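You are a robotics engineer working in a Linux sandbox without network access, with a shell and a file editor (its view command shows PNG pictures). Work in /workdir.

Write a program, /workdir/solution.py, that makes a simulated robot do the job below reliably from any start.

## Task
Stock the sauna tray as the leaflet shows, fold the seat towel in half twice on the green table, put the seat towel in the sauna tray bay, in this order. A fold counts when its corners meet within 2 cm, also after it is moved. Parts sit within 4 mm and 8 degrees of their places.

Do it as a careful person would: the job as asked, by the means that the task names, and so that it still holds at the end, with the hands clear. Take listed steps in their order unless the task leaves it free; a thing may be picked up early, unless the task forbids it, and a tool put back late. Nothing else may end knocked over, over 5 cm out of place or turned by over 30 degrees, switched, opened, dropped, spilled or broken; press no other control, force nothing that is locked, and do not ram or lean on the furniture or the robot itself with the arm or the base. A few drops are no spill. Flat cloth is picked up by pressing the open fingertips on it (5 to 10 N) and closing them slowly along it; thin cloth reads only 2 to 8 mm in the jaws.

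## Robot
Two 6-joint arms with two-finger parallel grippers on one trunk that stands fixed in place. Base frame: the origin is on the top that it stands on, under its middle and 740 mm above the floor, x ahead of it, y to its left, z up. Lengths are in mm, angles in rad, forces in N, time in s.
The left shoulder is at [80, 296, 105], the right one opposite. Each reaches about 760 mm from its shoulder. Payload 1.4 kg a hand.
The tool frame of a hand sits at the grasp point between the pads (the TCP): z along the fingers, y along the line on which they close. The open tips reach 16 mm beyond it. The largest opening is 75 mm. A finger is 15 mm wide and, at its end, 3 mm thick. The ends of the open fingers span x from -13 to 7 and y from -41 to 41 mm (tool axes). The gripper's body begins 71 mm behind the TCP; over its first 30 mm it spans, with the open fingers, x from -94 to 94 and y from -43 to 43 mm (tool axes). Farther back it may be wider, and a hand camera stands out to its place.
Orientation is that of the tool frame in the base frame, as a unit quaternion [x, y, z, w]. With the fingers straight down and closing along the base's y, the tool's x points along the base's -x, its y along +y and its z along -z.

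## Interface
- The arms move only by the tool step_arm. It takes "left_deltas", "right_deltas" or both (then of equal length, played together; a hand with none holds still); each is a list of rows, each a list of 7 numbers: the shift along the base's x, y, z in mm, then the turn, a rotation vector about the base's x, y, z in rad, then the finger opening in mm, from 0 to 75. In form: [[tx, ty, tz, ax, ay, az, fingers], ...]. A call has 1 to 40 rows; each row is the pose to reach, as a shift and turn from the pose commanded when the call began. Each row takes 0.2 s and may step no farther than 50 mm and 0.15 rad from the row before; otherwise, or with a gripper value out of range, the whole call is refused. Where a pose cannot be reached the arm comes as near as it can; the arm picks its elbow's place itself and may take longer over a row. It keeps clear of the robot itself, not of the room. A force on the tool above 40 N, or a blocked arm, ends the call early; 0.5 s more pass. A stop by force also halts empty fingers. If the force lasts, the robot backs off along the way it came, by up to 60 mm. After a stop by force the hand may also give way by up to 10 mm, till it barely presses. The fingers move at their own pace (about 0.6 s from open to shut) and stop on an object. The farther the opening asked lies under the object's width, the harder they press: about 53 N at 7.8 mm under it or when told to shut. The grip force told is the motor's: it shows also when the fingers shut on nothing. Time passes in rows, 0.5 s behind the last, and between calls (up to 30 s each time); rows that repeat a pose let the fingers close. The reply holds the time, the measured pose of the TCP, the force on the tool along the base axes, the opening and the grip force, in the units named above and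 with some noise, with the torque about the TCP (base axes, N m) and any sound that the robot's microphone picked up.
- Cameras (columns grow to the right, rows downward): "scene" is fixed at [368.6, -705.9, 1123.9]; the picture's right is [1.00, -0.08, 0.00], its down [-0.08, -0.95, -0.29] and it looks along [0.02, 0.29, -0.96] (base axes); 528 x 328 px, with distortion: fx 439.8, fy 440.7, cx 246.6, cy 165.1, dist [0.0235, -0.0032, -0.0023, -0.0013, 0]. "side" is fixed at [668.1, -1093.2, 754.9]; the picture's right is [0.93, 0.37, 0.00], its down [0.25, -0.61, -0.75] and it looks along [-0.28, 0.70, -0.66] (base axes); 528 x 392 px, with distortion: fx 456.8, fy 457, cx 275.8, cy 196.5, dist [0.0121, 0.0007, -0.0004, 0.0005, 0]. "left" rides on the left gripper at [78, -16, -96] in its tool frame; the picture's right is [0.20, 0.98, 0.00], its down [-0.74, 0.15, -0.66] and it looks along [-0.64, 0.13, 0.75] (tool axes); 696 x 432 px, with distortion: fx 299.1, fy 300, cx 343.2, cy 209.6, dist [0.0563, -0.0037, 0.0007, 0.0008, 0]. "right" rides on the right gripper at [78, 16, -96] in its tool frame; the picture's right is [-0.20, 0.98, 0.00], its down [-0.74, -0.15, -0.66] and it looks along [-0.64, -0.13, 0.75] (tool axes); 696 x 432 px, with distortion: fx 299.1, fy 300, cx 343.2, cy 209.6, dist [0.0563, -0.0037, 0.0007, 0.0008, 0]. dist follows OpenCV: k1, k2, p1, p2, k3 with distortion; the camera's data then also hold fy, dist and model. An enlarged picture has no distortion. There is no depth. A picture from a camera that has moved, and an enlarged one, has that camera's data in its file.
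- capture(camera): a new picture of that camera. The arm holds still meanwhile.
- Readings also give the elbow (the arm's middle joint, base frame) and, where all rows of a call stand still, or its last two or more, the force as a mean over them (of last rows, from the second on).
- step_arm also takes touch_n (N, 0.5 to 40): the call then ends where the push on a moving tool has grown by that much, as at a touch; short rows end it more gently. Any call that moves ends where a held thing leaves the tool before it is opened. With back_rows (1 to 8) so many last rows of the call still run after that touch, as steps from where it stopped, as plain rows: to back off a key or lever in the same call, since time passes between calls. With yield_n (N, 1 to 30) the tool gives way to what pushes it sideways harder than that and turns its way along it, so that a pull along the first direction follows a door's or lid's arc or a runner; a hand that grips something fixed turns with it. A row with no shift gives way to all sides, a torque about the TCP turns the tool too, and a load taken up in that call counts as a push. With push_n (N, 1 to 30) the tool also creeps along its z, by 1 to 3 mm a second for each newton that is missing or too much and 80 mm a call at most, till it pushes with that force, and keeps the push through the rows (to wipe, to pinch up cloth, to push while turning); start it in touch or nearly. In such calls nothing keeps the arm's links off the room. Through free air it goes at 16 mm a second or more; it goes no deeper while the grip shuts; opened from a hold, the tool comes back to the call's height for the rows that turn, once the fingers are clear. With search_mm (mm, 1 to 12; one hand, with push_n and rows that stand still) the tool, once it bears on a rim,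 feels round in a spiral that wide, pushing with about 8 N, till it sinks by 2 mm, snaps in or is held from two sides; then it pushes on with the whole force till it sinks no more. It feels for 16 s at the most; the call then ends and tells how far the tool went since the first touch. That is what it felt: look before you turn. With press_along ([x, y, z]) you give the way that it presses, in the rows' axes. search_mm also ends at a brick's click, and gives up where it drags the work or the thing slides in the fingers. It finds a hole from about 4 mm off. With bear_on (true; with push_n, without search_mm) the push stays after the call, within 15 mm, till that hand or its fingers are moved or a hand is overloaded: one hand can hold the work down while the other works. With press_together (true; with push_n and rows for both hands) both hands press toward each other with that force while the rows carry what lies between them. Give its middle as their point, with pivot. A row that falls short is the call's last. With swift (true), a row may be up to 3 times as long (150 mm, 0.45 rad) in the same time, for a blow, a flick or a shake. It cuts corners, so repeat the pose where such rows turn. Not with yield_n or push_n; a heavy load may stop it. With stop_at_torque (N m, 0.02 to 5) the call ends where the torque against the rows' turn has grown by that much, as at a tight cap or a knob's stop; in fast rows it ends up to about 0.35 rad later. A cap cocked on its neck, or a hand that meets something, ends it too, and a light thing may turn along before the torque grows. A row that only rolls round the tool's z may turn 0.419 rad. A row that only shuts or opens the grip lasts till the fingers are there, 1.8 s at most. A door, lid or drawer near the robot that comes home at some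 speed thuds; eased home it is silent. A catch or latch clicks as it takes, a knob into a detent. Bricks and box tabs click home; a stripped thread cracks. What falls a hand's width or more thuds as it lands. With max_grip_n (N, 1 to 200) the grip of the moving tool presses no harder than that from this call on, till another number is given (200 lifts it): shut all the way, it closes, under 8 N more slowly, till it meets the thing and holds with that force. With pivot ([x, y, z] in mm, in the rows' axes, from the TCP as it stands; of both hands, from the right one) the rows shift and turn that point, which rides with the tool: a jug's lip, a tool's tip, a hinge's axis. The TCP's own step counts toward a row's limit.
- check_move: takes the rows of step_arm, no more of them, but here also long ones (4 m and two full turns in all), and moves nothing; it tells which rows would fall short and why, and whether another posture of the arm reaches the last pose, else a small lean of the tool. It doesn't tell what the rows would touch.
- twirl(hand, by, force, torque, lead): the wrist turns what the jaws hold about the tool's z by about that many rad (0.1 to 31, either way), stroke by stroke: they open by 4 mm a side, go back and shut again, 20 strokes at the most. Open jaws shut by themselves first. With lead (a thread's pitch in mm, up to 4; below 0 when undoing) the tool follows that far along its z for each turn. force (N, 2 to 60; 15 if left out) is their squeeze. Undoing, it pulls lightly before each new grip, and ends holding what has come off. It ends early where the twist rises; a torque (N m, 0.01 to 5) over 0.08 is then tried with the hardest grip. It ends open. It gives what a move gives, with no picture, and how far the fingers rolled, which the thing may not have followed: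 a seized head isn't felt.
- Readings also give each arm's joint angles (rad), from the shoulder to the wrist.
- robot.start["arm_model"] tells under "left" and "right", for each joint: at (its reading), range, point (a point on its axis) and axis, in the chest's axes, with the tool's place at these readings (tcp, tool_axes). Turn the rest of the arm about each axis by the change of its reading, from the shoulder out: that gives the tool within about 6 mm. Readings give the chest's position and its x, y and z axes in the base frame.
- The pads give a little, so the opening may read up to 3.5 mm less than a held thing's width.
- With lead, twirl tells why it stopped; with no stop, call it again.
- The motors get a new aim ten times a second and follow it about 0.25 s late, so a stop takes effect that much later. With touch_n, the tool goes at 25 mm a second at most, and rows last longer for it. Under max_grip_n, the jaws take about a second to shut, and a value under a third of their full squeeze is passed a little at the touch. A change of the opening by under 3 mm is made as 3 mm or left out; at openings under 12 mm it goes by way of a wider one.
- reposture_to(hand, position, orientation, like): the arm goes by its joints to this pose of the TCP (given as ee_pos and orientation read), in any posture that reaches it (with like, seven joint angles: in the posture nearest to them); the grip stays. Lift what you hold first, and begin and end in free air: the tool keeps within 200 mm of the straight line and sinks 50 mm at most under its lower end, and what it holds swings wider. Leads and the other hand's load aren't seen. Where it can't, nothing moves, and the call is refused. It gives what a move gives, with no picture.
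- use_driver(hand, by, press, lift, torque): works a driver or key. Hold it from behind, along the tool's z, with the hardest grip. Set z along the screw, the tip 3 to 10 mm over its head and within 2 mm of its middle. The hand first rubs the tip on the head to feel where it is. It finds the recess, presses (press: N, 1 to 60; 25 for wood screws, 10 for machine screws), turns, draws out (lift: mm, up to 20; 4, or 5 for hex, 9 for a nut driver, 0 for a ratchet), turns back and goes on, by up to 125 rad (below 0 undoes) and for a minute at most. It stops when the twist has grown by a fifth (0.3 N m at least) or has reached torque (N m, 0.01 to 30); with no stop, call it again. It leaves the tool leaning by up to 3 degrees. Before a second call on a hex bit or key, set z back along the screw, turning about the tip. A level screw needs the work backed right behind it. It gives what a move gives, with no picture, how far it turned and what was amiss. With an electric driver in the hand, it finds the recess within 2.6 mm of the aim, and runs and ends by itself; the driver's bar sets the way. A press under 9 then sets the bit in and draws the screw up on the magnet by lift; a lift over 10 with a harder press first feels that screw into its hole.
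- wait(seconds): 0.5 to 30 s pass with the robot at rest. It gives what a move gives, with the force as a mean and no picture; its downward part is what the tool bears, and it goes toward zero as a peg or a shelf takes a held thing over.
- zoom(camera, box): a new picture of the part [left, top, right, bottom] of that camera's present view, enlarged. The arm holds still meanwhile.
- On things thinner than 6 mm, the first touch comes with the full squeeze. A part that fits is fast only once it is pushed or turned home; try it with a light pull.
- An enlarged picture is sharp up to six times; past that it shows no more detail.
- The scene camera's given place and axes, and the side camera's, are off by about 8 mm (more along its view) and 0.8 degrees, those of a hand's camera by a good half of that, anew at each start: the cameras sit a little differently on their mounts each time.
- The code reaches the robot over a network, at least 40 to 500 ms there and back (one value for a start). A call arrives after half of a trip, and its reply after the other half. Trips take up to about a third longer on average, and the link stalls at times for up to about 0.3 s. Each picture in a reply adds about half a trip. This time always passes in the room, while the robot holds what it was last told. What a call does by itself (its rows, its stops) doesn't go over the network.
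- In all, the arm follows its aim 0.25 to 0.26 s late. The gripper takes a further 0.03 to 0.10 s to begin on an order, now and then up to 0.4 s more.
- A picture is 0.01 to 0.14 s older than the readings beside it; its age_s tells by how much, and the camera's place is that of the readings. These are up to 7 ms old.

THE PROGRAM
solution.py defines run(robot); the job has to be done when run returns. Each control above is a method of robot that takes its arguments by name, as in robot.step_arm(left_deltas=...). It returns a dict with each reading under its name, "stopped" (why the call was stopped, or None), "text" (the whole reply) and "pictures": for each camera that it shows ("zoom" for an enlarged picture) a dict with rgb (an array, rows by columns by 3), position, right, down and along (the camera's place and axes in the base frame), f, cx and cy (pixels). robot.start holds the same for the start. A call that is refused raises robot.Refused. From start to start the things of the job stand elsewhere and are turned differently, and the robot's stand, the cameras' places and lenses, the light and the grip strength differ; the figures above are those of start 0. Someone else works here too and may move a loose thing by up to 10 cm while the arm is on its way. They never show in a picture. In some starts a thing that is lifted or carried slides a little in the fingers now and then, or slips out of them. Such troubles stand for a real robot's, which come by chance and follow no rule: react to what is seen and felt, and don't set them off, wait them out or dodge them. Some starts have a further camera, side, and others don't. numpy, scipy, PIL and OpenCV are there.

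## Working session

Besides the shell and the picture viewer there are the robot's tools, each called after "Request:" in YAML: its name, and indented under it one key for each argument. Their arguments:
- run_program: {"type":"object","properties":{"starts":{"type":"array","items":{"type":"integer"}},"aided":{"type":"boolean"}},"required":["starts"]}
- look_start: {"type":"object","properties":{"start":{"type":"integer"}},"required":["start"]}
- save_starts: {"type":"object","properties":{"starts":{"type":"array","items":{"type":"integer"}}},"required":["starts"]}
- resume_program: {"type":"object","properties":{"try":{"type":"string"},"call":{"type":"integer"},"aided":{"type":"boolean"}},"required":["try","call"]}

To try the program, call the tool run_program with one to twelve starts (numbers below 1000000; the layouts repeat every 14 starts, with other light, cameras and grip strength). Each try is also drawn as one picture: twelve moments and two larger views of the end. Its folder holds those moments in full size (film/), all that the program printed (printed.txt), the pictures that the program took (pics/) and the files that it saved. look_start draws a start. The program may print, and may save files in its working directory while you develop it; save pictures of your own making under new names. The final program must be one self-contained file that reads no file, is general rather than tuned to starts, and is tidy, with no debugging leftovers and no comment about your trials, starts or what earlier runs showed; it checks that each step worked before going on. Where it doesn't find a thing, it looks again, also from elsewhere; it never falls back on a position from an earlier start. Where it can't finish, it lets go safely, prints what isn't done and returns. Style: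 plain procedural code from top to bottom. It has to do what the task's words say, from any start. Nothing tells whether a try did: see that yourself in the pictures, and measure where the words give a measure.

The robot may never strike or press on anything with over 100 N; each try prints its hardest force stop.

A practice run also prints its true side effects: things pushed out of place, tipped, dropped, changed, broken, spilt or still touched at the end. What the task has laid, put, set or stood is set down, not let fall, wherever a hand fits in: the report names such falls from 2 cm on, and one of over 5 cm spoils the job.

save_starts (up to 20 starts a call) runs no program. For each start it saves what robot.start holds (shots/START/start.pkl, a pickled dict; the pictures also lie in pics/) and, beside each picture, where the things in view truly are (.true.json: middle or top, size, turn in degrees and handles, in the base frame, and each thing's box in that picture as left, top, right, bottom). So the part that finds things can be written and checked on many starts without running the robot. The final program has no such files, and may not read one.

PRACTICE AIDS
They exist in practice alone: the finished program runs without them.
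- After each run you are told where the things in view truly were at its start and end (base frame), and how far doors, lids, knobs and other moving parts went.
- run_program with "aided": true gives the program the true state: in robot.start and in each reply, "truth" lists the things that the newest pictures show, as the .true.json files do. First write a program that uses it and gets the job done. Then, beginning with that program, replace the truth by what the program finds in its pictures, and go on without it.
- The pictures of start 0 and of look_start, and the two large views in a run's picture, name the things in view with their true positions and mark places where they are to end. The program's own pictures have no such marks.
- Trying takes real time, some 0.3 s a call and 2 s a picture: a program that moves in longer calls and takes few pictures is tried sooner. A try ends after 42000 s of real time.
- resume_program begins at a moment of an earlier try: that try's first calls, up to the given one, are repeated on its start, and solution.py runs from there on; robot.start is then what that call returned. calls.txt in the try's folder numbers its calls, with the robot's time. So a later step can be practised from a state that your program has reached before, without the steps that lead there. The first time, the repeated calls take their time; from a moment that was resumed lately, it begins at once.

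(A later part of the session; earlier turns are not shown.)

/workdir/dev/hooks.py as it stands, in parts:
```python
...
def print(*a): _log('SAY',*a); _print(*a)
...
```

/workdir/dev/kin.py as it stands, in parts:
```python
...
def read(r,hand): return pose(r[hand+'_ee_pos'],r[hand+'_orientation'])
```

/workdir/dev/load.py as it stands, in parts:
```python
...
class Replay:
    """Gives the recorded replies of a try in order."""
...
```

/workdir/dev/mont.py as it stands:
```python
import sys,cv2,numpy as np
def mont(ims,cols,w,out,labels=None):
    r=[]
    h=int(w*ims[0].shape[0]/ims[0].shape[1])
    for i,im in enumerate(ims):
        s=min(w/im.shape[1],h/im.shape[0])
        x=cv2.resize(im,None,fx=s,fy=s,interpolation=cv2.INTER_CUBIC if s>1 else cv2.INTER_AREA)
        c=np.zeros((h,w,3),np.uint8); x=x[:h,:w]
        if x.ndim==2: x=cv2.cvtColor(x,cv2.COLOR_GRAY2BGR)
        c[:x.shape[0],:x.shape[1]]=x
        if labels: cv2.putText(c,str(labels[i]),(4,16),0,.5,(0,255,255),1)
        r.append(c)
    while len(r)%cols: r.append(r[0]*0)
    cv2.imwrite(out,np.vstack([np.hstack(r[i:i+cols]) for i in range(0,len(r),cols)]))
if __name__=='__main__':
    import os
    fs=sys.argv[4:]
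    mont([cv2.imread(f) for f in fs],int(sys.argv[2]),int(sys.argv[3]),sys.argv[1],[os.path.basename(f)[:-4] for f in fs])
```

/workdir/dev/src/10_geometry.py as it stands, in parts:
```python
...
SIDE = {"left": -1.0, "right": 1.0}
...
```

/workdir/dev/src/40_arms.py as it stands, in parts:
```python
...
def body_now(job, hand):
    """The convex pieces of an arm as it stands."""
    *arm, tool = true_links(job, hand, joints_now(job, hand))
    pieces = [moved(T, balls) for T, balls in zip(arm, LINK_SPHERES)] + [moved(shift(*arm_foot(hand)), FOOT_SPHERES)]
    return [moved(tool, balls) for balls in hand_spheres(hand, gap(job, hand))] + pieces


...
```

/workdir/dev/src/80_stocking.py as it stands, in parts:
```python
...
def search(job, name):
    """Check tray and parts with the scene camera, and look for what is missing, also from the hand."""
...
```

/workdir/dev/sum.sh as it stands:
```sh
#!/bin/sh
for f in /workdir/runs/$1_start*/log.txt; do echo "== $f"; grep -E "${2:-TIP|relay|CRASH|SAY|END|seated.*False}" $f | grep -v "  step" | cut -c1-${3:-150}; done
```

```bash
cd /workdir && sh dev/sum.sh 065 "SAY|CRASH|END|STACK|SIDES|STRETCH|CHOSE" 130 | head -190
```

```text
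== /workdir/runs/065_start112/log.txt
355 t546 CHOSE {'left': '342 -58', 'right': '160 -224'}
389 t598 STRETCH
389 t598 SAY Trying again: the arms would meet.
390 t600 STRETCH
408 t646 CHOSE {'left': '158 -11', 'right': '408 -94'}
428 t680 SAY Trying again: the arms would meet.
447 t732 CHOSE {'left': '150 -93', 'right': '475 -137'}
466 t765 SAY Trying again: the arms would meet.
485 t820 CHOSE {'left': '267 17', 'right': '495 -37'}
508 t863 SAY Trying again: the arms would meet.
527 t919 CHOSE {'left': '328 27', 'right': '419 -164'}
560 t970 SAY Trying again: the arms would meet.
579 t1021 CHOSE {'left': '278 -25', 'right': '261 -232'}
599 t1052 SAY Trying again: the arms would meet.
618 t1111 CHOSE {'left': '229 -1', 'right': '189 -191'}
638 t1144 SAY Trying again: the arms would meet.
649 t1178 SAY Trying again: the towel would not lie flat.
656 t1192 CHOSE {'left': '212 -171', 'right': '484 -87'}
690 t1246 SAY Trying again: the arms would meet.
692 t1259 SAY Trying again: the left arm fell short of its goal.
693 t1260 SAY Trying again: the left arm fell short of its goal.
695 t1261 SAY Stopped because the left arm fell short of its goal. Not done: the towel is not folded twice; the towel is not laid 
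695 t1261 END cpu 91 rss 400 8
== /workdir/runs/065_start116/log.txt
166 t235 SAY Trying again: the sand timer slipped in the fingers.
392 t612 CHOSE {'left': '325 27', 'right': '254 -248'}
414 t648 STRETCH
420 t660 STRETCH 315
478 t772 SIDES 344 335 195 196
478 t772 STACK fold1 top-bottom near -1 14 7 far -1 5 6
525 t878 SAY Trying again: the fold is not even.
534 t896 CHOSE {'left': '397 -13', 'right': '305 -215'}
582 t965 STRETCH
583 t966 SAY Trying again: the left arm fell short of its goal.
584 t967 STRETCH
588 t976 STRETCH 166
609 t1030 CHOSE {'left': '428 24', 'right': '148 -63'}
624 t1052 SAY Trying again: the towel is no longer where it was.
636 t1079 CHOSE {'left': '148 -60', 'right': '438 3'}
645 t1094 SAY Trying again: the right hand has no room to pinch the towel.
660 t1132 CHOSE {'left': '228 -92', 'right': '509 -115'}
680 t1166 SAY Trying again: the arms would meet.
698 t1216 CHOSE {'left': '222 -48', 'right': '539 -63'}
711 t1240 SAY Trying again: the towel is no longer where it was.
728 t1286 CHOSE {'left': '518 -13', 'right': '197 -130'}
751 t1325 STRETCH
758 t1340 STRETCH 357
773 t1376 CHOSE {'left': '239 75', 'right': '307 -315'}
796 t1414 STRETCH
803 t1429 STRETCH 349
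808 t1440 SAY Trying again: the towel would not lie flat.
818 t1466 CHOSE {'left': '219 66', 'right': '376 -294'}
839 t1502 STRETCH
846 t1517 STRETCH 352
861 t1557 CHOSE {'left': '424 114', 'right': '545 -162'}
885 t1599 STRETCH
898 t1625 STRETCH 496
913 t1662 CHOSE {'left': '378 195', 'right': '372 -178'}
936 t1697 SAY Trying again: no room for the left arm to move the towel.
950 t1728 CHOSE {'right': '436 -204'}
977 t1789 CHOSE {'left': '186 -11', 'right': '464 8'}
1005 t1833 SAY Trying again: the towel is not to be seen.
1023 t1882 CHOSE {'left': '452 70', 'right': '214 -7'}
1038 t1905 SAY Trying again: the left hand can't reach along its way.
1048 t1928 CHOSE {'left': '506 46', 'right': '218 4'}
1051 t1933 SAY Trying again: the towel is no longer where it was.
1055 t1940 SAY Trying again: the towel would not lie flat.
1062 t1955 CHOSE {'left': '491 45', 'right': '217 1'}
1097 t2009 SAY Trying again: the arms would meet.
1115 t2057 CHOSE {'left': '463 84', 'right': '397 -95'}
1137 t2092 SAY Trying again: the arms would meet.
1156 t2144 CHOSE {'left': '242 1', 'right': '414 -164'}
1178 t2183 STRETCH
1185 t2197 STRETCH 279
1200 t2235 CHOSE {'left': '427 123', 'right': '488 -196'}
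1220 t2273 STRETCH
1232 t2296 STRETCH 504
1247 t2333 CHOSE {'left': '420 147', 'right': '333 -107'}
1269 t2371 STRETCH
1274 t2382 STRETCH 273
1289 t2419 CHOSE {'left': '221 17', 'right': '348 -347'}
1311 t2455 STRETCH
1319 t2472 STRETCH 370
1334 t2510 CHOSE {'left': '237 82', 'right': '370 -289'}
1355 t2546 STRETCH
1362 t2561 STRETCH 354
1371 t2584 SAY Stopped because the towel would not lie flat. Not done: the towel is not folded twice; the towel is not laid in the
1371 t2584 END cpu 118 rss 391 8
== /workdir/runs/065_start117/log.txt
434 t381 SAY Trying again: the nail brush is not to be seen.
600 t509 SAY Trying again: the nail brush is not to be seen.
767 t640 SAY Trying again: the nail brush is not to be seen.
937 t778 SAY Stopped because the nail brush is not to be seen. Not done: the nail brush is not stocked; the soap is not stocked; t
937 t778 END cpu 296 rss 560 1
== /workdir/runs/065_start118/log.txt
377 t626 CHOSE {'left': '339 22', 'right': '224 -237'}
400 t663 STRETCH
407 t678 STRETCH 326
416 t702 SAY Trying again: the towel is not to be seen.
417 t702 SAY Trying again: the towel is not to be seen.
418 t702 SAY Trying again: the towel is not to be seen.
419 t702 SAY Stopped because the towel is not to be seen. Not done: the towel is not folded twice; the towel is not laid in the ba
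419 t702 END cpu 83 rss 392 8
== /workdir/runs/065_start120/log.txt
210 t147 SAY Trying again: the hand has no way to take the pumice stone.
474 t305 SAY Trying again: the hand has no way to take the pumice stone.
739 t451 SAY Trying again: the hand has no way to take the pumice stone.
1006 t610 SAY Stopped because the hand has no way to take the pumice stone. Not done: the pumice stone is not stocked; the nail br
1006 t610 END cpu 214 rss 532 0
== /workdir/runs/065_start121/log.txt
324 t526 CHOSE {'left': '364 4', 'right': '269 -230'}
344 t559 STRETCH
345 t560 SAY Trying again: the left arm fell short of its goal.
364 t606 CHOSE {'left': '157 -27', 'right': '460 -8'}
383 t641 SAY Trying again: the arms would meet.
385 t644 SAY Trying again: the left arm fell short of its goal.
386 t645 SAY Trying again: the left arm fell short of its goal.
387 t645 SAY Trying again: the left arm fell short of its goal.
389 t647 SAY Stopped because the left arm fell short of its goal. Not done: the towel is not folded twice; the towel is not laid i
389 t647 END cpu 76 rss 391 8
== /workdir/runs/065_start122/log.txt
297 t492 CHOSE {'left': '370 -18', 'right': '176 -212'}
319 t529 STRETCH
325 t541 STRETCH 311
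375 t633 SIDES 342 331 198 198
375 t633 STACK fold1 top-bottom near 1 7 6 far -1 7 6
399 t677 SAY Trying again: no room for the right arm to move the towel.
409 t718 SIDES 333 333 188 200
409 t718 STACK fold1 top-bottom near -0 5 7 far -1 6 6
446 t797 SIDES 152 159 200 203
446 t797 STACK fold2 1 3 3 | 1 -8 8 | 0 10 8 | -2 -5 23 max 17
470 t842 STACK bay 3 -0 9 | 1 -4 13 | 1 8 15 | -4 -4 30 max 13
471 t842 SAY The tray is stocked, and the folded towel lies in its bay.
471 t842 END cpu 75 rss 372 8
== /workdir/runs/065_start123/log.txt
285 t506 CHOSE {'left': '352 -19', 'right': '252 -251'}
307 t544 STRETCH
315 t561 STRETCH 319
365 t661 SIDES 342 331 200 197
365 t661 STACK fold1 top-bottom near 2 10 4 far -1 6 6
403 t745 SIDES 168 169 200 178
403 t745 STACK fold2 -2 1 3 | -2 8 9 | 6 -5 12 | -1 -4 27 max 15
428 t794 STACK bay 0 5 9 | -1 7 15 | 7 -6 16 | -6 -5 29 max 15
429 t794 SAY The tray is stocked, and the folded towel lies in its bay.
429 t794 END cpu 67 rss 372 8
```

```bash
cd /workdir && sed -n '/PLACE_FRAMES/,$p' runs/065_start112/log.txt | grep -v " corner" | awk '$1>=355 && $1<=470' | cut -c1-170
```

```text
355 t546   step r 19 d -337.1 -5.2 45.9 at -167 -557 331 F 1 1 -2 gap 14.2 0.0  
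355 t546  outline s350 r353 384 TRUE 191 -116 3 | 102 -80 6 | 129 -212 8 | 345 -72 3 open 0.27
355 t546 CHOSE {'left': '342 -58', 'right': '160 -224'}
355 t546 TAKE_TIP left
356 t550   step l 13 d 171.7 -261.8 -160.1 at 339 -60 124 F -2 3 -2 gap 74.8 0.1  
357 t551   step l 3 d -0.3 -1.0 -58.8 at 337 -60 64 F 2 -2 1 gap 74.8 0.0  
358 t551  outline l358 295 TRUE 191 -116 3 | 102 -80 6 | 129 -212 8 | 345 -72 3 open 0.27
358 t551 CLOSER
358 t551 PINCH
359 t553   step l 5 d -3.3 -17.9 -29.2 at 335 -79 38 F 2 -2 0 gap 50.8 0.0  
360 t554   step l 1 d -1.0 1.2 -3.0 at 333 -78 33 F 1 -2 1 gap 50.8 0.1  
361 t554   step l 1 d 1.1 0.1 2.8 at 335 -79 37 F -0 1 -0 gap 50.8 0.0  
362 t557   step l 8 d 0.0 0.0 0.0 at 334 -78 25 F 2 -0 7 gap 50.8 0.0 {'push_n': 7} 
363 t558   step l 4 d 0.0 0.0 0.0 at 334 -78 25 F 1 -0 8 gap 50.8 0.0 {'push_n': 7} 
364 t561   step l 9 d -9.9 -13.1 0.3 at 325 -89 25 F 2 0 8 gap 13.2 0.9 {'push_n': 7} 
365 t562   step l 3 d -3.5 -4.5 0.9 at 321 -94 26 F 1 2 9 gap 0.0 41.0 {'max_grip_n': 200} 
365 t562 PINCHED left 0.0 0.9 1.7 3.2 yaw -38 lean 11
366 t562 TOOK left [3] 3 30 14 gap 0.0
366 t562 RELEASE left
367 t564   step l 3 d 0.0 0.0 0.0 at 317 -101 29 F -1 -0 11 gap 39.5 0.0  
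368 t565   step l 6 d -0.6 0.8 75.0 at 320 -97 97 F -2 1 -1 gap 39.8 0.0  
369 t566   step l 2 d 12.3 19.1 28.7 at 331 -78 124 F 1 -2 1 gap 74.8 0.1  
370 t568   step l 3 d 1.8 -0.8 -57.7 at 333 -77 66 F -1 2 -0 gap 74.8 0.0  
371 t568  outline l371 284 TRUE 191 -116 3 | 102 -80 6 | 131 -216 9 | 343 -66 3 open 0.27
371 t568 CLOSER
371 t568 PINCH
372 t570   step l 5 d -2.8 4.3 -30.9 at 331 -72 36 F -0 -0 0 gap 57.8 0.0  
373 t572   step l 8 d 0.0 0.0 0.0 at 330 -73 22 F 0 2 7 gap 57.7 0.0 {'push_n': 7} 
374 t573   step l 4 d 0.0 0.0 0.0 at 330 -73 22 F 0 1 8 gap 57.7 0.1 {'push_n': 7} 
375 t576   step l 9 d -12.2 -16.1 0.3 at 320 -86 22 F 1 -0 11 gap 13.1 1.4 {'push_n': 7} 
376 t577   step l 3 d -3.5 -4.5 0.9 at 317 -90 23 F -0 3 7 gap 6.4 22.6 {'max_grip_n': 200} 
376 t577 PINCHED left 6.4 2.1 3.2 -0.1 yaw -38 lean 11
377 t577 TOOK left [3] -6 17 15 gap 6.4
377 t577 TAKE_TIP right
378 t582   step r 20 d 428.0 214.7 -164.4 at 263 -342 169 F 0 -0 0 gap 75.0 0.0  
379 t584   step r 7 d -91.3 128.2 -44.5 at 170 -215 121 F 2 -0 1 gap 75.0 0.1  
380 t585   step r 3 d 0.6 0.9 -57.4 at 169 -214 66 F 0 -0 1 gap 75.0 0.1  
381 t585  outline r381 792 TRUE 191 -116 3 | 102 -80 6 | 137 -221 9 | 329 -83 2 open 0.27
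381 t585 CLOSER
381 t585 PINCH
382 t587   step r 4 d 0.1 -8.4 -32.2 at 169 -221 33 F -0 0 -1 gap 51.0 0.0  
383 t589   step r 8 d 0.0 0.0 0.0 at 169 -221 22 F 1 1 1 gap 51.0 0.1 {'push_n': 7} 
384 t590   step r 4 d 0.0 0.0 0.0 at 168 -221 18 F 2 -0 7 gap 50.9 0.1 {'push_n': 7} 
385 t592   step r 4 d 0.0 0.0 0.0 at 169 -221 18 F 0 -1 8 gap 50.9 0.0 {'push_n': 7} 
386 t594   step r 9 d -0.1 16.9 0.5 at 167 -207 19 F 2 -2 13 gap 13.2 3.0 {'push_n': 7} 
387 t596   step r 3 d -0.2 5.9 1.0 at 165 -199 20 F -1 -2 6 gap 4.0 53.3 {'max_grip_n': 200} 
387 t596 PINCHED right 4.0 -2.9 0.6 -0.7 yaw 0 lean 9
388 t596 TOOK right [2] 25 4 1 gap 4.0
388 t596 LAY_OUT
389 t598   step l 11 d -1.3 1.2 61.0 at 314 -92 77 F 1 -3 -0 gap 6.1 21.1  
389 t598   step r 11 d -0.3 2.1 61.7 at 168 -195 79 F -1 -1 -0 gap 3.8 53.0  
389 t598 STRETCH
389 t598 SAY Trying again: the arms would meet.
389 t598 FREE_HANDS
389 t598 LAY_OUT
390 t600   step l 2 d -0.1 0.1 5.8 at 313 -91 83 F 1 -2 1 gap 6.1 21.0  
390 t600   step r 2 d -0.1 0.0 2.0 at 167 -194 81 F -0 -0 -1 gap 3.8 52.8  
390 t600 STRETCH
390 t600 RELEASE left
391 t601   step l 3 d 0.0 0.0 0.0 at 314 -90 83 F 1 -2 0 gap 40.1 0.0  
392 t605   step l 15 d -147.7 291.4 201.3 at 166 199 284 F 0 0 0 gap 40.1 0.0  
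392 t605 LAY_OUT
393 t606   step r 1 d 0.0 0.0 0.1 at 168 -195 81 F 1 0 0 gap 3.8 53.3  
394 t611   step r 20 d 47.9 94.4 321.4 at 216 -103 403 F -1 1 0 gap 3.8 52.6  
395 t615   step r 20 d 162.3 35.1 -280.3 at 382 -68 125 F -0 -1 0 gap 3.8 52.7  
396 t618   step r 9 d 63.2 13.5 -87.2 at 440 -55 40 F -3 -1 2 gap 3.8 53.4  
397 t618 GRIP right [2 3] 16 14 1 | 21 38 29 gap 3.8
397 t618 LET_DOWN
398 t619   step r 4 d 19.2 -6.6 3.6 at 460 -61 41 F -3 -1 0 gap 44.0 0.3  
399 t621   step r 6 d 0.1 -0.7 74.2 at 462 -60 114 F -1 -2 -2 gap 43.9 0.1  
399 t621 RELEASE left
399 t621 RELEASE right
400 t626   step r 20 d -128.1 -561.9 125.4 at 332 -623 239 F 2 -1 2 gap 43.9 0.0  
401 t630   step r 18 d -500.2 67.6 92.2 at -167 -554 330 F -0 -1 2 gap 43.9 0.2  
403 t630  outline s403 484 TRUE 203 -83 3 | 280 -151 3 | 464 -97 24 | 397 -73 8 open 0.33
404 t635   step r 20 d 534.6 143.9 50.3 at 367 -412 381 F 0 -1 -1 gap 13.9 0.0  
405 t638   step r 13 d -119.9 374.5 42.3 at 247 -37 424 F -1 -1 -2 gap 13.9 0.1  
407 t643   step r 20 d -19.2 -547.7 -63.1 at 226 -584 361 F -0 1 -0 gap 13.9 0.1  
408 t646   step r 13 d -394.4 27.5 -29.9 at -165 -557 329 F 0 -1 1 gap 13.9 0.2  
408 t646  outline s403 r406 477 TRUE 203 -83 3 | 280 -151 3 | 464 -97 24 | 397 -73 8 open 0.33
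408 t646 CHOSE {'left': '158 -11', 'right': '408 -94'}
408 t646 TAKE_TIP left
409 t650   step l 13 d -3.6 -209.7 -160.4 at 164 -9 126 F -1 2 -2 gap 75.0 0.1  
410 t651   step l 3 d -0.8 -1.9 -61.2 at 163 -10 66 F 0 0 0 gap 75.0 0.0  
411 t651  outline l411 370 TRUE 203 -83 3 | 280 -151 3 | 464 -97 24 | 397 -73 8 open 0.33
411 t651 CLOSER
411 t651 PINCH
412 t653   step l 5 d -11.4 -12.5 -32.4 at 151 -24 33 F 0 -0 -0 gap 51.0 0.1  
413 t656   step l 8 d 0.0 0.0 0.0 at 152 -23 21 F -2 1 6 gap 50.9 0.1 {'push_n': 7} 
414 t657   step l 4 d 0.0 0.0 0.0 at 152 -23 21 F -1 1 7 gap 50.9 0.0 {'push_n': 7} 
415 t659   step l 9 d 15.9 -4.8 -0.0 at 166 -26 22 F -1 -1 9 gap 12.7 1.0 {'push_n': 7} 
416 t660   step l 3 d 5.5 -1.6 1.0 at 172 -27 23 F -2 2 5 gap 5.0 9.1 {'max_grip_n': 200} 
416 t660 PINCHED left 5.0 -0.6 2.9 2.4 yaw -107 lean 9
417 t660 TOOK left [0] -44 35 23 gap 5.0
417 t660 TAKE_TIP right
418 t665   step r 20 d 561.9 46.2 -119.2 at 396 -509 210 F -2 2 -2 gap 75.0 0.1  
419 t669   step r 14 d 11.8 426.5 -84.2 at 410 -85 126 F -1 -1 -1 gap 75.0 0.0  
420 t670   step r 3 d -2.5 2.1 -60.7 at 406 -83 65 F 2 0 0 gap 75.0 0.0  
421 t670  outline r421 426 TRUE 196 -81 3 | 280 -151 3 | 464 -97 25 | 397 -73 8 open 0.33
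421 t670 CLOSER
421 t670 PINCH
422 t672   step r 4 d 3.4 -8.4 -30.3 at 408 -89 38 F 0 -0 1 gap 51.0 0.2  
423 t673   step r 1 d 1.3 -1.7 -3.7 at 409 -92 34 F 1 1 1 gap 51.0 0.1  
424 t675   step r 8 d 0.0 0.0 0.0 at 408 -90 26 F -0 0 8 gap 51.0 0.1 {'push_n': 7} 
425 t676   step r 4 d 0.0 0.0 0.0 at 408 -90 26 F 1 -1 7 gap 51.0 0.0 {'push_n': 7} 
426 t679   step r 9 d 0.5 16.2 0.5 at 408 -76 26 F 2 -1 9 gap 13.4 1.8 {'push_n': 7} 
427 t680   step r 3 d 0.2 5.7 1.0 at 407 -72 27 F 1 -2 7 gap 4.1 52.9 {'max_grip_n': 200} 
427 t680 PINCHED right 4.1 -2.7 -4.4 4.7 yaw -2 lean 9
428 t680 TOOK right [2 3] -57 -23 12 | 12 -0 19 gap 4.1
428 t680 LAY_OUT
428 t680 SAY Trying again: the arms would meet.
428 t680 FREE_HANDS
428 t680 LAY_OUT
428 t680 RELEASE left
429 t682   step l 3 d 0.0 0.0 0.0 at 174 -28 22 F -1 -0 7 gap 39.8 0.0  
430 t683   step l 6 d -0.2 1.0 75.1 at 173 -29 94 F -0 -0 -1 gap 39.8 0.0  
431 t687   step l 13 d -6.9 229.3 191.4 at 168 199 287 F -1 -1 0 gap 39.8 0.0  
431 t687 LAY_OUT
432 t689   step r 9 d 0.8 1.1 56.2 at 411 -67 79 F -1 -1 0 gap 4.0 53.0  
433 t694   step r 20 d -195.5 -33.5 325.3 at 214 -103 402 F -0 0 1 gap 4.0 52.5  
434 t698   step r 20 d 164.4 35.3 -278.6 at 383 -69 128 F -1 -1 -1 gap 4.0 53.3  
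435 t701   step r 9 d 62.3 15.2 -91.5 at 442 -54 35 F -3 -1 0 gap 4.0 52.9  
436 t701 GRIP right [2] -69 3 8 gap 4.0
436 t701 LET_DOWN
437 t702   step r 4 d 19.2 -6.5 3.3 at 461 -60 40 F -3 -1 0 gap 44.0 0.0  
438 t704   step r 6 d 0.4 -1.2 70.2 at 461 -60 105 F 1 1 -0 gap 44.0 0.0  
438 t704 RELEASE left
438 t704 RELEASE right
439 t709   step r 20 d -126.4 -563.2 130.0 at 336 -624 235 F 1 -2 1 gap 44.0 0.1  
440 t713   step r 18 d -503.6 68.9 96.6 at -169 -554 333 F -0 0 0 gap 44.0 0.1  
442 t713  outline s442 459 TRUE 239 -103 3 | 349 -89 3 | 454 14 17 | 311 16 3 open 0.34
443 t718   step r 20 d 347.2 -9.0 -1.7 at 179 -564 334 F 0 -0 1 gap 14.0 0.0  
444 t723   step r 18 d 137.4 261.2 4.8 at 315 -303 338 F 0 -1 0 gap 14.0 0.0  
446 t728   step r 20 d -167.0 -276.6 -8.0 at 149 -578 328 F -1 -1 -2 gap 14.0 0.2  
447 t732   step r 18 d -317.6 22.0 3.3 at -167 -555 333 F -0 0 1 gap 14.0 0.0  
447 t732  outline s442 r445 451 TRUE 239 -103 3 | 349 -89 3 | 454 14 17 | 311 16 3 open 0.34
447 t732 CHOSE {'left': '150 -93', 'right': '475 -137'}
447 t732 TAKE_TIP left
448 t735   step l 12 d -11.1 -290.6 -161.1 at 153 -90 124 F -1 2 -1 gap 74.9 0.0  
449 t736   step l 3 d 2.5 -1.0 -59.9 at 156 -91 66 F -1 0 0 gap 74.9 0.1  
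450 t736  outline l450 471 TRUE 239 -103 3 | 349 -89 3 | 454 14 17 | 311 16 3 open 0.34
450 t736 CLOSER
450 t736 PINCH
451 t738   step l 4 d -4.9 -11.1 -32.4 at 152 -101 34 F -0 0 0 gap 50.9 0.1  
452 t740   step l 8 d 0.0 0.0 0.0 at 153 -101 22 F -1 -2 7 gap 50.9 0.1 {'push_n': 7} 
453 t742   step l 4 d 0.0 0.0 0.0 at 153 -101 22 F 1 -2 8 gap 50.9 0.0 {'push_n': 7} 
454 t744   step l 9 d 16.4 2.8 0.1 at 167 -97 22 F -1 1 7 gap 12.6 0.8 {'push_n': 7} 
455 t746   step l 3 d 5.6 1.0 0.9 at 172 -96 23 F -2 1 6 gap 4.8 8.6 {'max_grip_n': 200} 
455 t746 PINCHED left 4.8 -1.4 2.7 2.4 yaw -81 lean 9
456 t746 TOOK left [0] -16 55 27 gap 4.8
456 t746 TAKE_TIP right
457 t751   step r 20 d 552.9 17.1 -76.8 at 384 -539 256 F 0 0 -1 gap 75.0 0.0  
458 t754   step r 14 d 70.8 398.8 -124.7 at 456 -142 131 F 0 0 -1 gap 75.0 0.1  
459 t755   step r 3 d -1.0 1.3 -59.5 at 454 -140 72 F 0 1 1 gap 75.0 0.1  
460 t755  outline r460 432 TRUE 232 -102 3 | 345 -90 3 | 453 13 15 | 310 16 3 open 0.34
460 t755 CLOSER
460 t755 PINCH
461 t758   step r 7 d 2.8 -2.6 -31.4 at 456 -142 41 F -1 -0 0 gap 51.0 0.1  
462 t760   step r 8 d 0.0 0.0 0.0 at 462 -140 24 F -2 -1 6 gap 51.0 0.0 {'push_n': 7} 
463 t761   step r 4 d 0.0 0.0 0.0 at 464 -137 24 F -2 -1 5 gap 51.0 0.1 {'push_n': 7} 
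464 t764   step r 9 d -9.1 15.3 -0.1 at 461 -124 24 F 0 -1 6 gap 12.7 1.7 {'push_n': 7} 
465 t765   step r 3 d -3.5 4.6 0.6 at 460 -119 25 F 3 -0 5 gap 4.2 20.0 {'max_grip_n': 200} 
465 t765 PINCHED right 4.2 15.0 4.3 -2.4 yaw 37 lean 47
466 t765 TOOK right []  gap 4.2
466 t765 LAY_OUT
466 t765 SAY Trying again: the arms would meet.
466 t765 FREE_HANDS
466 t765 LAY_OUT
466 t765 RELEASE left
467 t767   step l 3 d 0.0 0.0 0.0 at 174 -96 22 F -0 -3 8 gap 39.5 0.1  
468 t768   step l 6 d -0.2 1.0 75.0 at 174 -97 90 F -0 -2 2 gap 39.6 0.0  
469 t772   step l 14 d -7.2 298.2 194.6 at 166 202 286 F -0 0 0 gap 39.6 0.0  
469 t772 LAY_OUT
470 t777   step r 18 d 2.0 1.4 58.5 at 446 -120 70 F -3 -2 -1 gap 3.5 16.3  
```

```bash
cd /workdir && sed -n '/PLACE_FRAMES/,$p' runs/065_start121/log.txt | grep -v " corner" | awk '$1>=324 && $1<=470' | cut -c1-200
```

```text
324 t526   step r 8 d -245.6 53.8 -3.5 at -167 -557 331 F 0 1 -1 gap 14.1 0.0  
324 t526  outline s319 r322 404 TRUE 249 -109 3 | 158 -122 5 | 261 -235 5 | 357 1 3 open 0.28
324 t526 CHOSE {'left': '364 4', 'right': '269 -230'}
324 t526 TAKE_TIP left
325 t530   step l 12 d 191.2 -212.2 -158.8 at 356 -12 128 F -1 0 -0 gap 74.6 0.1  
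326 t531   step l 3 d 3.2 -0.5 -62.2 at 359 -12 64 F 2 -1 -0 gap 74.6 0.0  
327 t531  outline l327 272 TRUE 249 -109 3 | 158 -122 5 | 261 -235 5 | 357 1 3 open 0.28
327 t531 CLOSER
327 t531 PINCH
328 t532   step l 4 d -3.5 -0.1 -28.5 at 355 -12 36 F -0 1 -0 gap 50.5 0.0  
329 t534   step l 8 d 0.0 0.0 0.0 at 355 -13 22 F 2 1 8 gap 50.5 0.2 {'push_n': 7} 
330 t536   step l 4 d 0.0 0.0 0.0 at 356 -13 22 F -0 1 5 gap 50.5 0.0 {'push_n': 7} 
331 t538   step l 9 d -0.2 -16.9 0.2 at 354 -28 22 F 2 0 9 gap 13.2 0.3 {'push_n': 7} 
332 t539   step l 3 d -0.1 -5.8 1.0 at 353 -32 22 F -1 2 4 gap 4.1 7.8 {'max_grip_n': 200} 
332 t539 PINCHED left 4.1 -1.3 3.2 0.3 yaw -1 lean 9
333 t539 TOOK left [3] 5 -1 12 gap 4.1
333 t539 TAKE_TIP right
334 t544   step r 20 d 476.2 178.8 -174.0 at 308 -379 159 F 0 0 1 gap 74.8 0.1  
335 t546   step r 5 d -36.2 151.1 -32.4 at 272 -228 126 F 0 -0 0 gap 74.8 0.0  
336 t547   step r 3 d 0.1 -0.3 -60.0 at 271 -227 66 F 0 0 2 gap 74.8 0.0  
337 t547  outline r337 324 TRUE 249 -109 3 | 158 -122 5 | 261 -235 5 | 354 -24 7 open 0.28
337 t547 CLOSER
337 t547 PINCH
338 t548   step r 4 d -7.0 -3.2 -31.1 at 263 -230 35 F 0 1 0 gap 50.7 0.0  
339 t550   step r 8 d 0.0 0.0 0.0 at 263 -230 19 F 2 -1 12 gap 50.7 0.1 {'push_n': 7} 
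340 t552   step r 4 d 0.0 0.0 0.0 at 263 -230 19 F 0 -1 8 gap 50.7 0.0 {'push_n': 7} 
341 t554   step r 9 d 8.1 14.8 0.1 at 269 -216 19 F -1 -1 6 gap 13.2 0.1 {'push_n': 7} 
342 t555   step r 3 d 2.6 4.8 0.9 at 271 -211 20 F -1 -2 5 gap 3.6 7.4 {'max_grip_n': 200} 
342 t555 PINCHED right 3.6 -3.9 0.4 -2.3 yaw -28 lean 9
343 t555 TOOK right [2] -1 -3 1 gap 3.6
343 t555 LAY_OUT
344 t559   step l 14 d 0.1 -1.1 62.7 at 355 -36 78 F -1 1 -0 gap 2.2 49.9  
344 t559   step r 14 d -2.1 -2.7 62.6 at 272 -212 80 F -1 -1 0 gap 3.5 6.1  
344 t559 STRETCH
345 t560   step l 16 d -166.0 16.8 344.4 at 355 -37 78 F -0 -1 -1 gap 2.2 50.0  
345 t560   step r 16 d -32.3 -3.0 318.1 at 270 -213 106 F 1 0 -1 gap 3.5 6.3  
345 t560 SAY Trying again: the left arm fell short of its goal.
345 t560 FREE_HANDS
345 t560 LAY_OUT
346 t561   step l 3 d -0.1 -0.0 6.2 at 356 -37 83 F 1 -1 1 gap 2.2 50.3  stopped in row 3 (left hand): the arm was blocked (arm near the other arm); the commanded 
346 t561   step r 3 d 0.1 0.1 0.2 at 270 -213 106 F 0 1 -0 gap 3.5 6.6  stopped in row 3 (left hand): the arm was blocked (arm near the other arm); the commanded 
346 t561 RELEASE right
347 t562   step r 6 d 0.5 0.2 -72.0 at 270 -213 106 F -0 0 1 gap 3.5 6.7  
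348 t563   step r 3 d 0.0 0.0 0.0 at 270 -213 106 F -0 -0 -0 gap 40.5 0.1  
349 t567   step r 20 d -179.7 -413.8 138.5 at 91 -624 242 F -0 -1 1 gap 40.5 0.1  
350 t570   step r 9 d -259.1 69.0 89.3 at -167 -556 332 F -0 -1 1 gap 40.5 0.2  
350 t570 LAY_OUT
351 t571   step l 3 d -0.0 -0.0 2.0 at 355 -38 85 F -1 1 -1 gap 2.2 50.4  
352 t576   step l 20 d -146.3 -80.7 313.3 at 210 -116 394 F 0 -1 0 gap 2.2 49.9  
353 t580   step l 20 d 157.7 26.8 -274.9 at 367 -91 124 F 1 -2 0 gap 2.2 49.4  
354 t582   step l 8 d 72.6 17.2 -80.7 at 438 -75 42 F 1 -1 0 gap 2.2 49.8  
354 t582 LET_DOWN
355 t584   step l 4 d 15.0 13.9 2.9 at 452 -60 42 F -0 1 -1 gap 44.0 0.1  
356 t585   step l 6 d -10.5 9.2 70.1 at 444 -51 113 F 2 -1 0 gap 44.0 0.1  
356 t585 RELEASE left
356 t585 RELEASE right
357 t589   step l 15 d -278.5 251.6 171.9 at 168 201 288 F -1 0 0 gap 44.0 0.0  
359 t589  outline s359 530 TRUE 151 -38 20 | 161 -122 5 | 348 -125 3 | 452 -50 13 open 0.44
360 t594   step r 20 d 305.9 -5.5 -87.7 at 137 -565 248 F -1 -0 2 gap 14.4 0.0  
361 t597   step r 15 d 139.6 186.5 -50.0 at 278 -379 197 F 1 -0 1 gap 14.4 0.0  
363 t602   step r 20 d -211.6 -210.5 65.3 at 66 -585 261 F 0 1 -0 gap 14.4 0.1  
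364 t606   step r 15 d -233.8 30.0 71.2 at -167 -556 331 F 0 0 -1 gap 14.4 0.1  
364 t606  outline s359 r362 530 TRUE 151 -38 20 | 161 -122 5 | 348 -125 3 | 452 -50 13 open 0.44
364 t606 CHOSE {'left': '157 -27', 'right': '460 -8'}
364 t606 TAKE_TIP left
365 t610   step l 16 d -15.6 -251.5 -158.9 at 149 -50 129 F -1 0 1 gap 75.0 0.0  
366 t611   step l 3 d 3.5 -2.0 -59.8 at 153 -53 70 F 0 -0 1 gap 75.0 0.1  
367 t611  outline l367 449 TRUE 151 -38 20 | 161 -122 5 | 348 -125 3 | 452 -50 13 open 0.44
367 t611 CLOSER
367 t611 PINCH
368 t613   step l 5 d -8.0 -21.7 -32.0 at 146 -74 38 F 0 0 1 gap 51.0 0.0  
369 t615   step l 8 d 0.0 0.0 0.0 at 147 -74 28 F -2 0 8 gap 51.0 0.2 {'push_n': 7} 
370 t616   step l 4 d 0.0 0.0 0.0 at 147 -74 28 F -1 0 8 gap 51.0 0.1 {'push_n': 7} 
371 t619   step l 9 d 13.4 -8.7 1.9 at 160 -81 30 F -2 -2 8 gap 12.7 2.0 {'push_n': 7} 
372 t620   step l 3 d 4.9 -3.0 1.0 at 164 -83 31 F -3 2 6 gap 4.6 6.0 {'max_grip_n': 200} 
372 t620 PINCHED left 4.6 0.7 3.3 4.0 yaw -123 lean 9
373 t620 TOOK left [0 1] -3 -1 5 | -61 21 18 gap 4.6
373 t620 TAKE_TIP right
374 t625   step r 20 d 552.3 -38.7 -53.6 at 384 -596 279 F -1 2 -2 gap 75.0 0.0  
375 t629   step r 20 d 47.7 569.6 -162.7 at 430 -28 116 F -2 -0 -0 gap 75.0 0.1  
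376 t630   step r 3 d 1.5 1.6 -59.2 at 432 -25 59 F -0 -0 1 gap 75.0 0.1  
377 t630  outline r377 179 TRUE 172 -63 17 | 160 -124 7 | 348 -125 3 | 451 -50 13 open 0.44
377 t630 CLOSER
377 t630 PINCH
378 t634   step r 14 d -13.8 4.7 -34.0 at 418 -20 24 F -0 -0 -0 gap 51.0 0.1  
379 t636   step r 8 d 0.0 0.0 0.0 at 423 -21 9 F -1 0 5 gap 51.0 0.4 {'push_n': 7} 
380 t638   step r 4 d 0.0 0.0 0.0 at 423 -21 8 F -2 -0 6 gap 51.1 1.0 {'push_n': 7} 
381 t640   step r 9 d -1.3 -17.7 0.4 at 427 -32 8 F -1 1 7 gap 14.3 0.0 {'push_n': 7} 
382 t641   step r 3 d -1.0 -5.5 0.6 at 426 -37 9 F -2 -1 6 gap 1.4 1.6 {'max_grip_n': 200} 
382 t641 PINCHED right 1.4 10.2 5.7 -1.8 yaw -10 lean 47
383 t641 TOOK right [3] -13 -10 38 gap 1.4
383 t641 LAY_OUT
383 t641 SAY Trying again: the arms would meet.
383 t641 FREE_HANDS
383 t641 LAY_OUT
383 t641 RELEASE left
384 t643   step l 3 d 0.0 0.0 0.0 at 164 -83 30 F -1 2 3 gap 39.5 0.1  
385 t644   step l 6 d -0.1 1.0 75.1 at 164 -85 45 F -0 -0 -1 gap 39.5 0.1  
385 t644 SAY Trying again: the left arm fell short of its goal.
385 t644 FREE_HANDS
385 t644 RELEASE left
386 t645   step l 6 d -0.1 1.0 75.0 at 164 -85 45 F 0 -0 -1 gap 39.5 0.1  
386 t645 SAY Trying again: the left arm fell short of its goal.
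386 t645 FREE_HANDS
386 t645 RELEASE left
387 t645   step l 6 d -0.1 1.0 75.0 at 164 -85 45 F 0 -1 -1 gap 39.5 0.1  
387 t645 SAY Trying again: the left arm fell short of its goal.
387 t645 FREE_HANDS
387 t645 RELEASE left
388 t646   step l 6 d -0.1 1.0 75.0 at 164 -85 45 F -0 0 -1 gap 39.5 0.1  
388 t646 FREE_HANDS
388 t646 RELEASE left
389 t647   step l 6 d -0.1 1.0 75.0 at 164 -85 45 F 0 0 -1 gap 39.5 0.0  
389 t647 SAY Stopped because the left arm fell short of its goal. Not done: the towel is not folded twice; the towel is not laid in the bay.
389 t647 END cpu 76 rss 391 8
```

```bash
cd /workdir && cat > dev/t80.py <<'E'
exec(open('/workdir/dev/load.py').read())
import re
for run in ('065_start112','065_start116','065_start121','065_start122','065_start123','065_start118'):
    R=Replay(run)
    for i,(name,kw,r) in enumerate(R.rec['calls']):
        t=r.get('text','')
        if name=='step_arm' and re.search('short|near|blocked|could not|limit',t):
            job=R.job(i+1)
            b={h:np.vstack(body_now(job,h)) for h in SIDE}
            D=norm(b['left'][:,None,:3]-b['right'][:,:3],axis=2)-b['left'][:,None,3]-b['right'][:,3]
            a,c=np.unravel_index(D.argmin(),D.shape)
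            names=['f','f','f','f','rail','motor','cam','bracket','upper','fore','wrist','foot']
            cum=np.cumsum([len(p) for p in body_now(job,'left')])
            print(run,i+1,[l[:260] for l in t.split('\n') if re.search('short|near|blocked|could not|limit',l)],'%.0f'%D.min(),names[np.searchsorted(cum,a,'right')],names[np.searchsorted(cum,c,'right')])
E
python dev/t80.py
```

```text
065_start112 679 ["right hand out of reach, approached as far as the arm can: row 1 (row 1: the arm can't take that pose from this posture; short by 0.0 mm and 0.087 rad)"] 14 wrist upper
065_start112 692 ['left hand out of reach, approached as far as the arm can: row 2 (row 2: the arm would meet the other arm; short by 13.0 mm and 0.0 rad)'] 12 wrist upper
065_start112 693 ['left hand out of reach, approached as far as the arm can: row 1 (row 1: the arm would meet the other arm; short by 13.0 mm and 0.0 rad)'] 12 wrist upper
065_start112 694 ['left hand out of reach, approached as far as the arm can: row 1 (row 1: the arm would meet the other arm; short by 13.0 mm and 0.0 rad)'] 12 wrist upper
065_start112 695 ['left hand out of reach, approached as far as the arm can: row 1 (row 1: the arm would meet the other arm; short by 13.0 mm and 0.0 rad)'] 12 wrist upper
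065_start116 153 ["right hand out of reach, approached as far as the arm can: row 1 (row 1: the arm can't take that pose from this posture; short by 0.0 mm and 0.087 rad)"] 355 f f
065_start116 583 ['right hand out of reach, approached as far as the arm can: row 2 (row 2: the arm would meet the other arm; short by 18.0 mm and 0.052 rad)'] -2 wrist wrist
065_start116 590 ['stopped in row 3 (left hand): the force on the tool passed its limit at 52 N (the readings are from after the stop); the commanded pose is now the measured one'] 25 wrist f
065_start116 681 ["right hand out of reach, approached as far as the arm can: row 1 (row 1: the arm can't take that pose from this posture; short by 0.0 mm and 0.052 rad)"] 16 wrist upper
065_start116 898 ['left hand out of reach, approached as far as the arm can: row 2 (row 2: joint 4 at its end (1 is at the shoulder); short by 6.0 mm and 0.035 rad)'] 349 f wrist
065_start121 345 ['left hand out of reach, approached as far as the arm can: row 1 (row 1: the arm would meet the other arm; short by 30.0 mm and 0.035 rad)'] 12 wrist wrist
065_start121 346 ['stopped in row 3 (left hand): the arm was blocked (arm near the other arm); the commanded pose is now the measured one'] 10 wrist wrist
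065_start121 347 ['right hand out of reach, approached as far as the arm can: row 1 (row 1: the arm would meet the other arm; short by 12.0 mm and 0.0 rad)'] 10 wrist wrist
065_start121 385 ['left hand out of reach, approached as far as the arm can: row 2 (row 2: the arm would meet the other arm; short by 5.0 mm and 0.0 rad)'] 5 wrist upper
065_start121 386 ['left hand out of reach, approached as far as the arm can: row 1 (row 1: the arm would meet the other arm; short by 12.0 mm and 0.0 rad)'] 5 wrist upper
065_start121 387 ['left hand out of reach, approached as far as the arm can: row 1 (row 1: the arm would meet the other arm; short by 13.0 mm and 0.0 rad)'] 5 wrist upper
065_start121 388 ['left hand out of reach, approached as far as the arm can: row 1 (row 1: the arm would meet the other arm; short by 13.0 mm and 0.0 rad)'] 5 wrist upper
065_start121 389 ['left hand out of reach, approached as far as the arm can: row 1 (row 1: the arm would meet the other arm; short by 13.0 mm and 0.0 rad)'] 5 wrist upper
```

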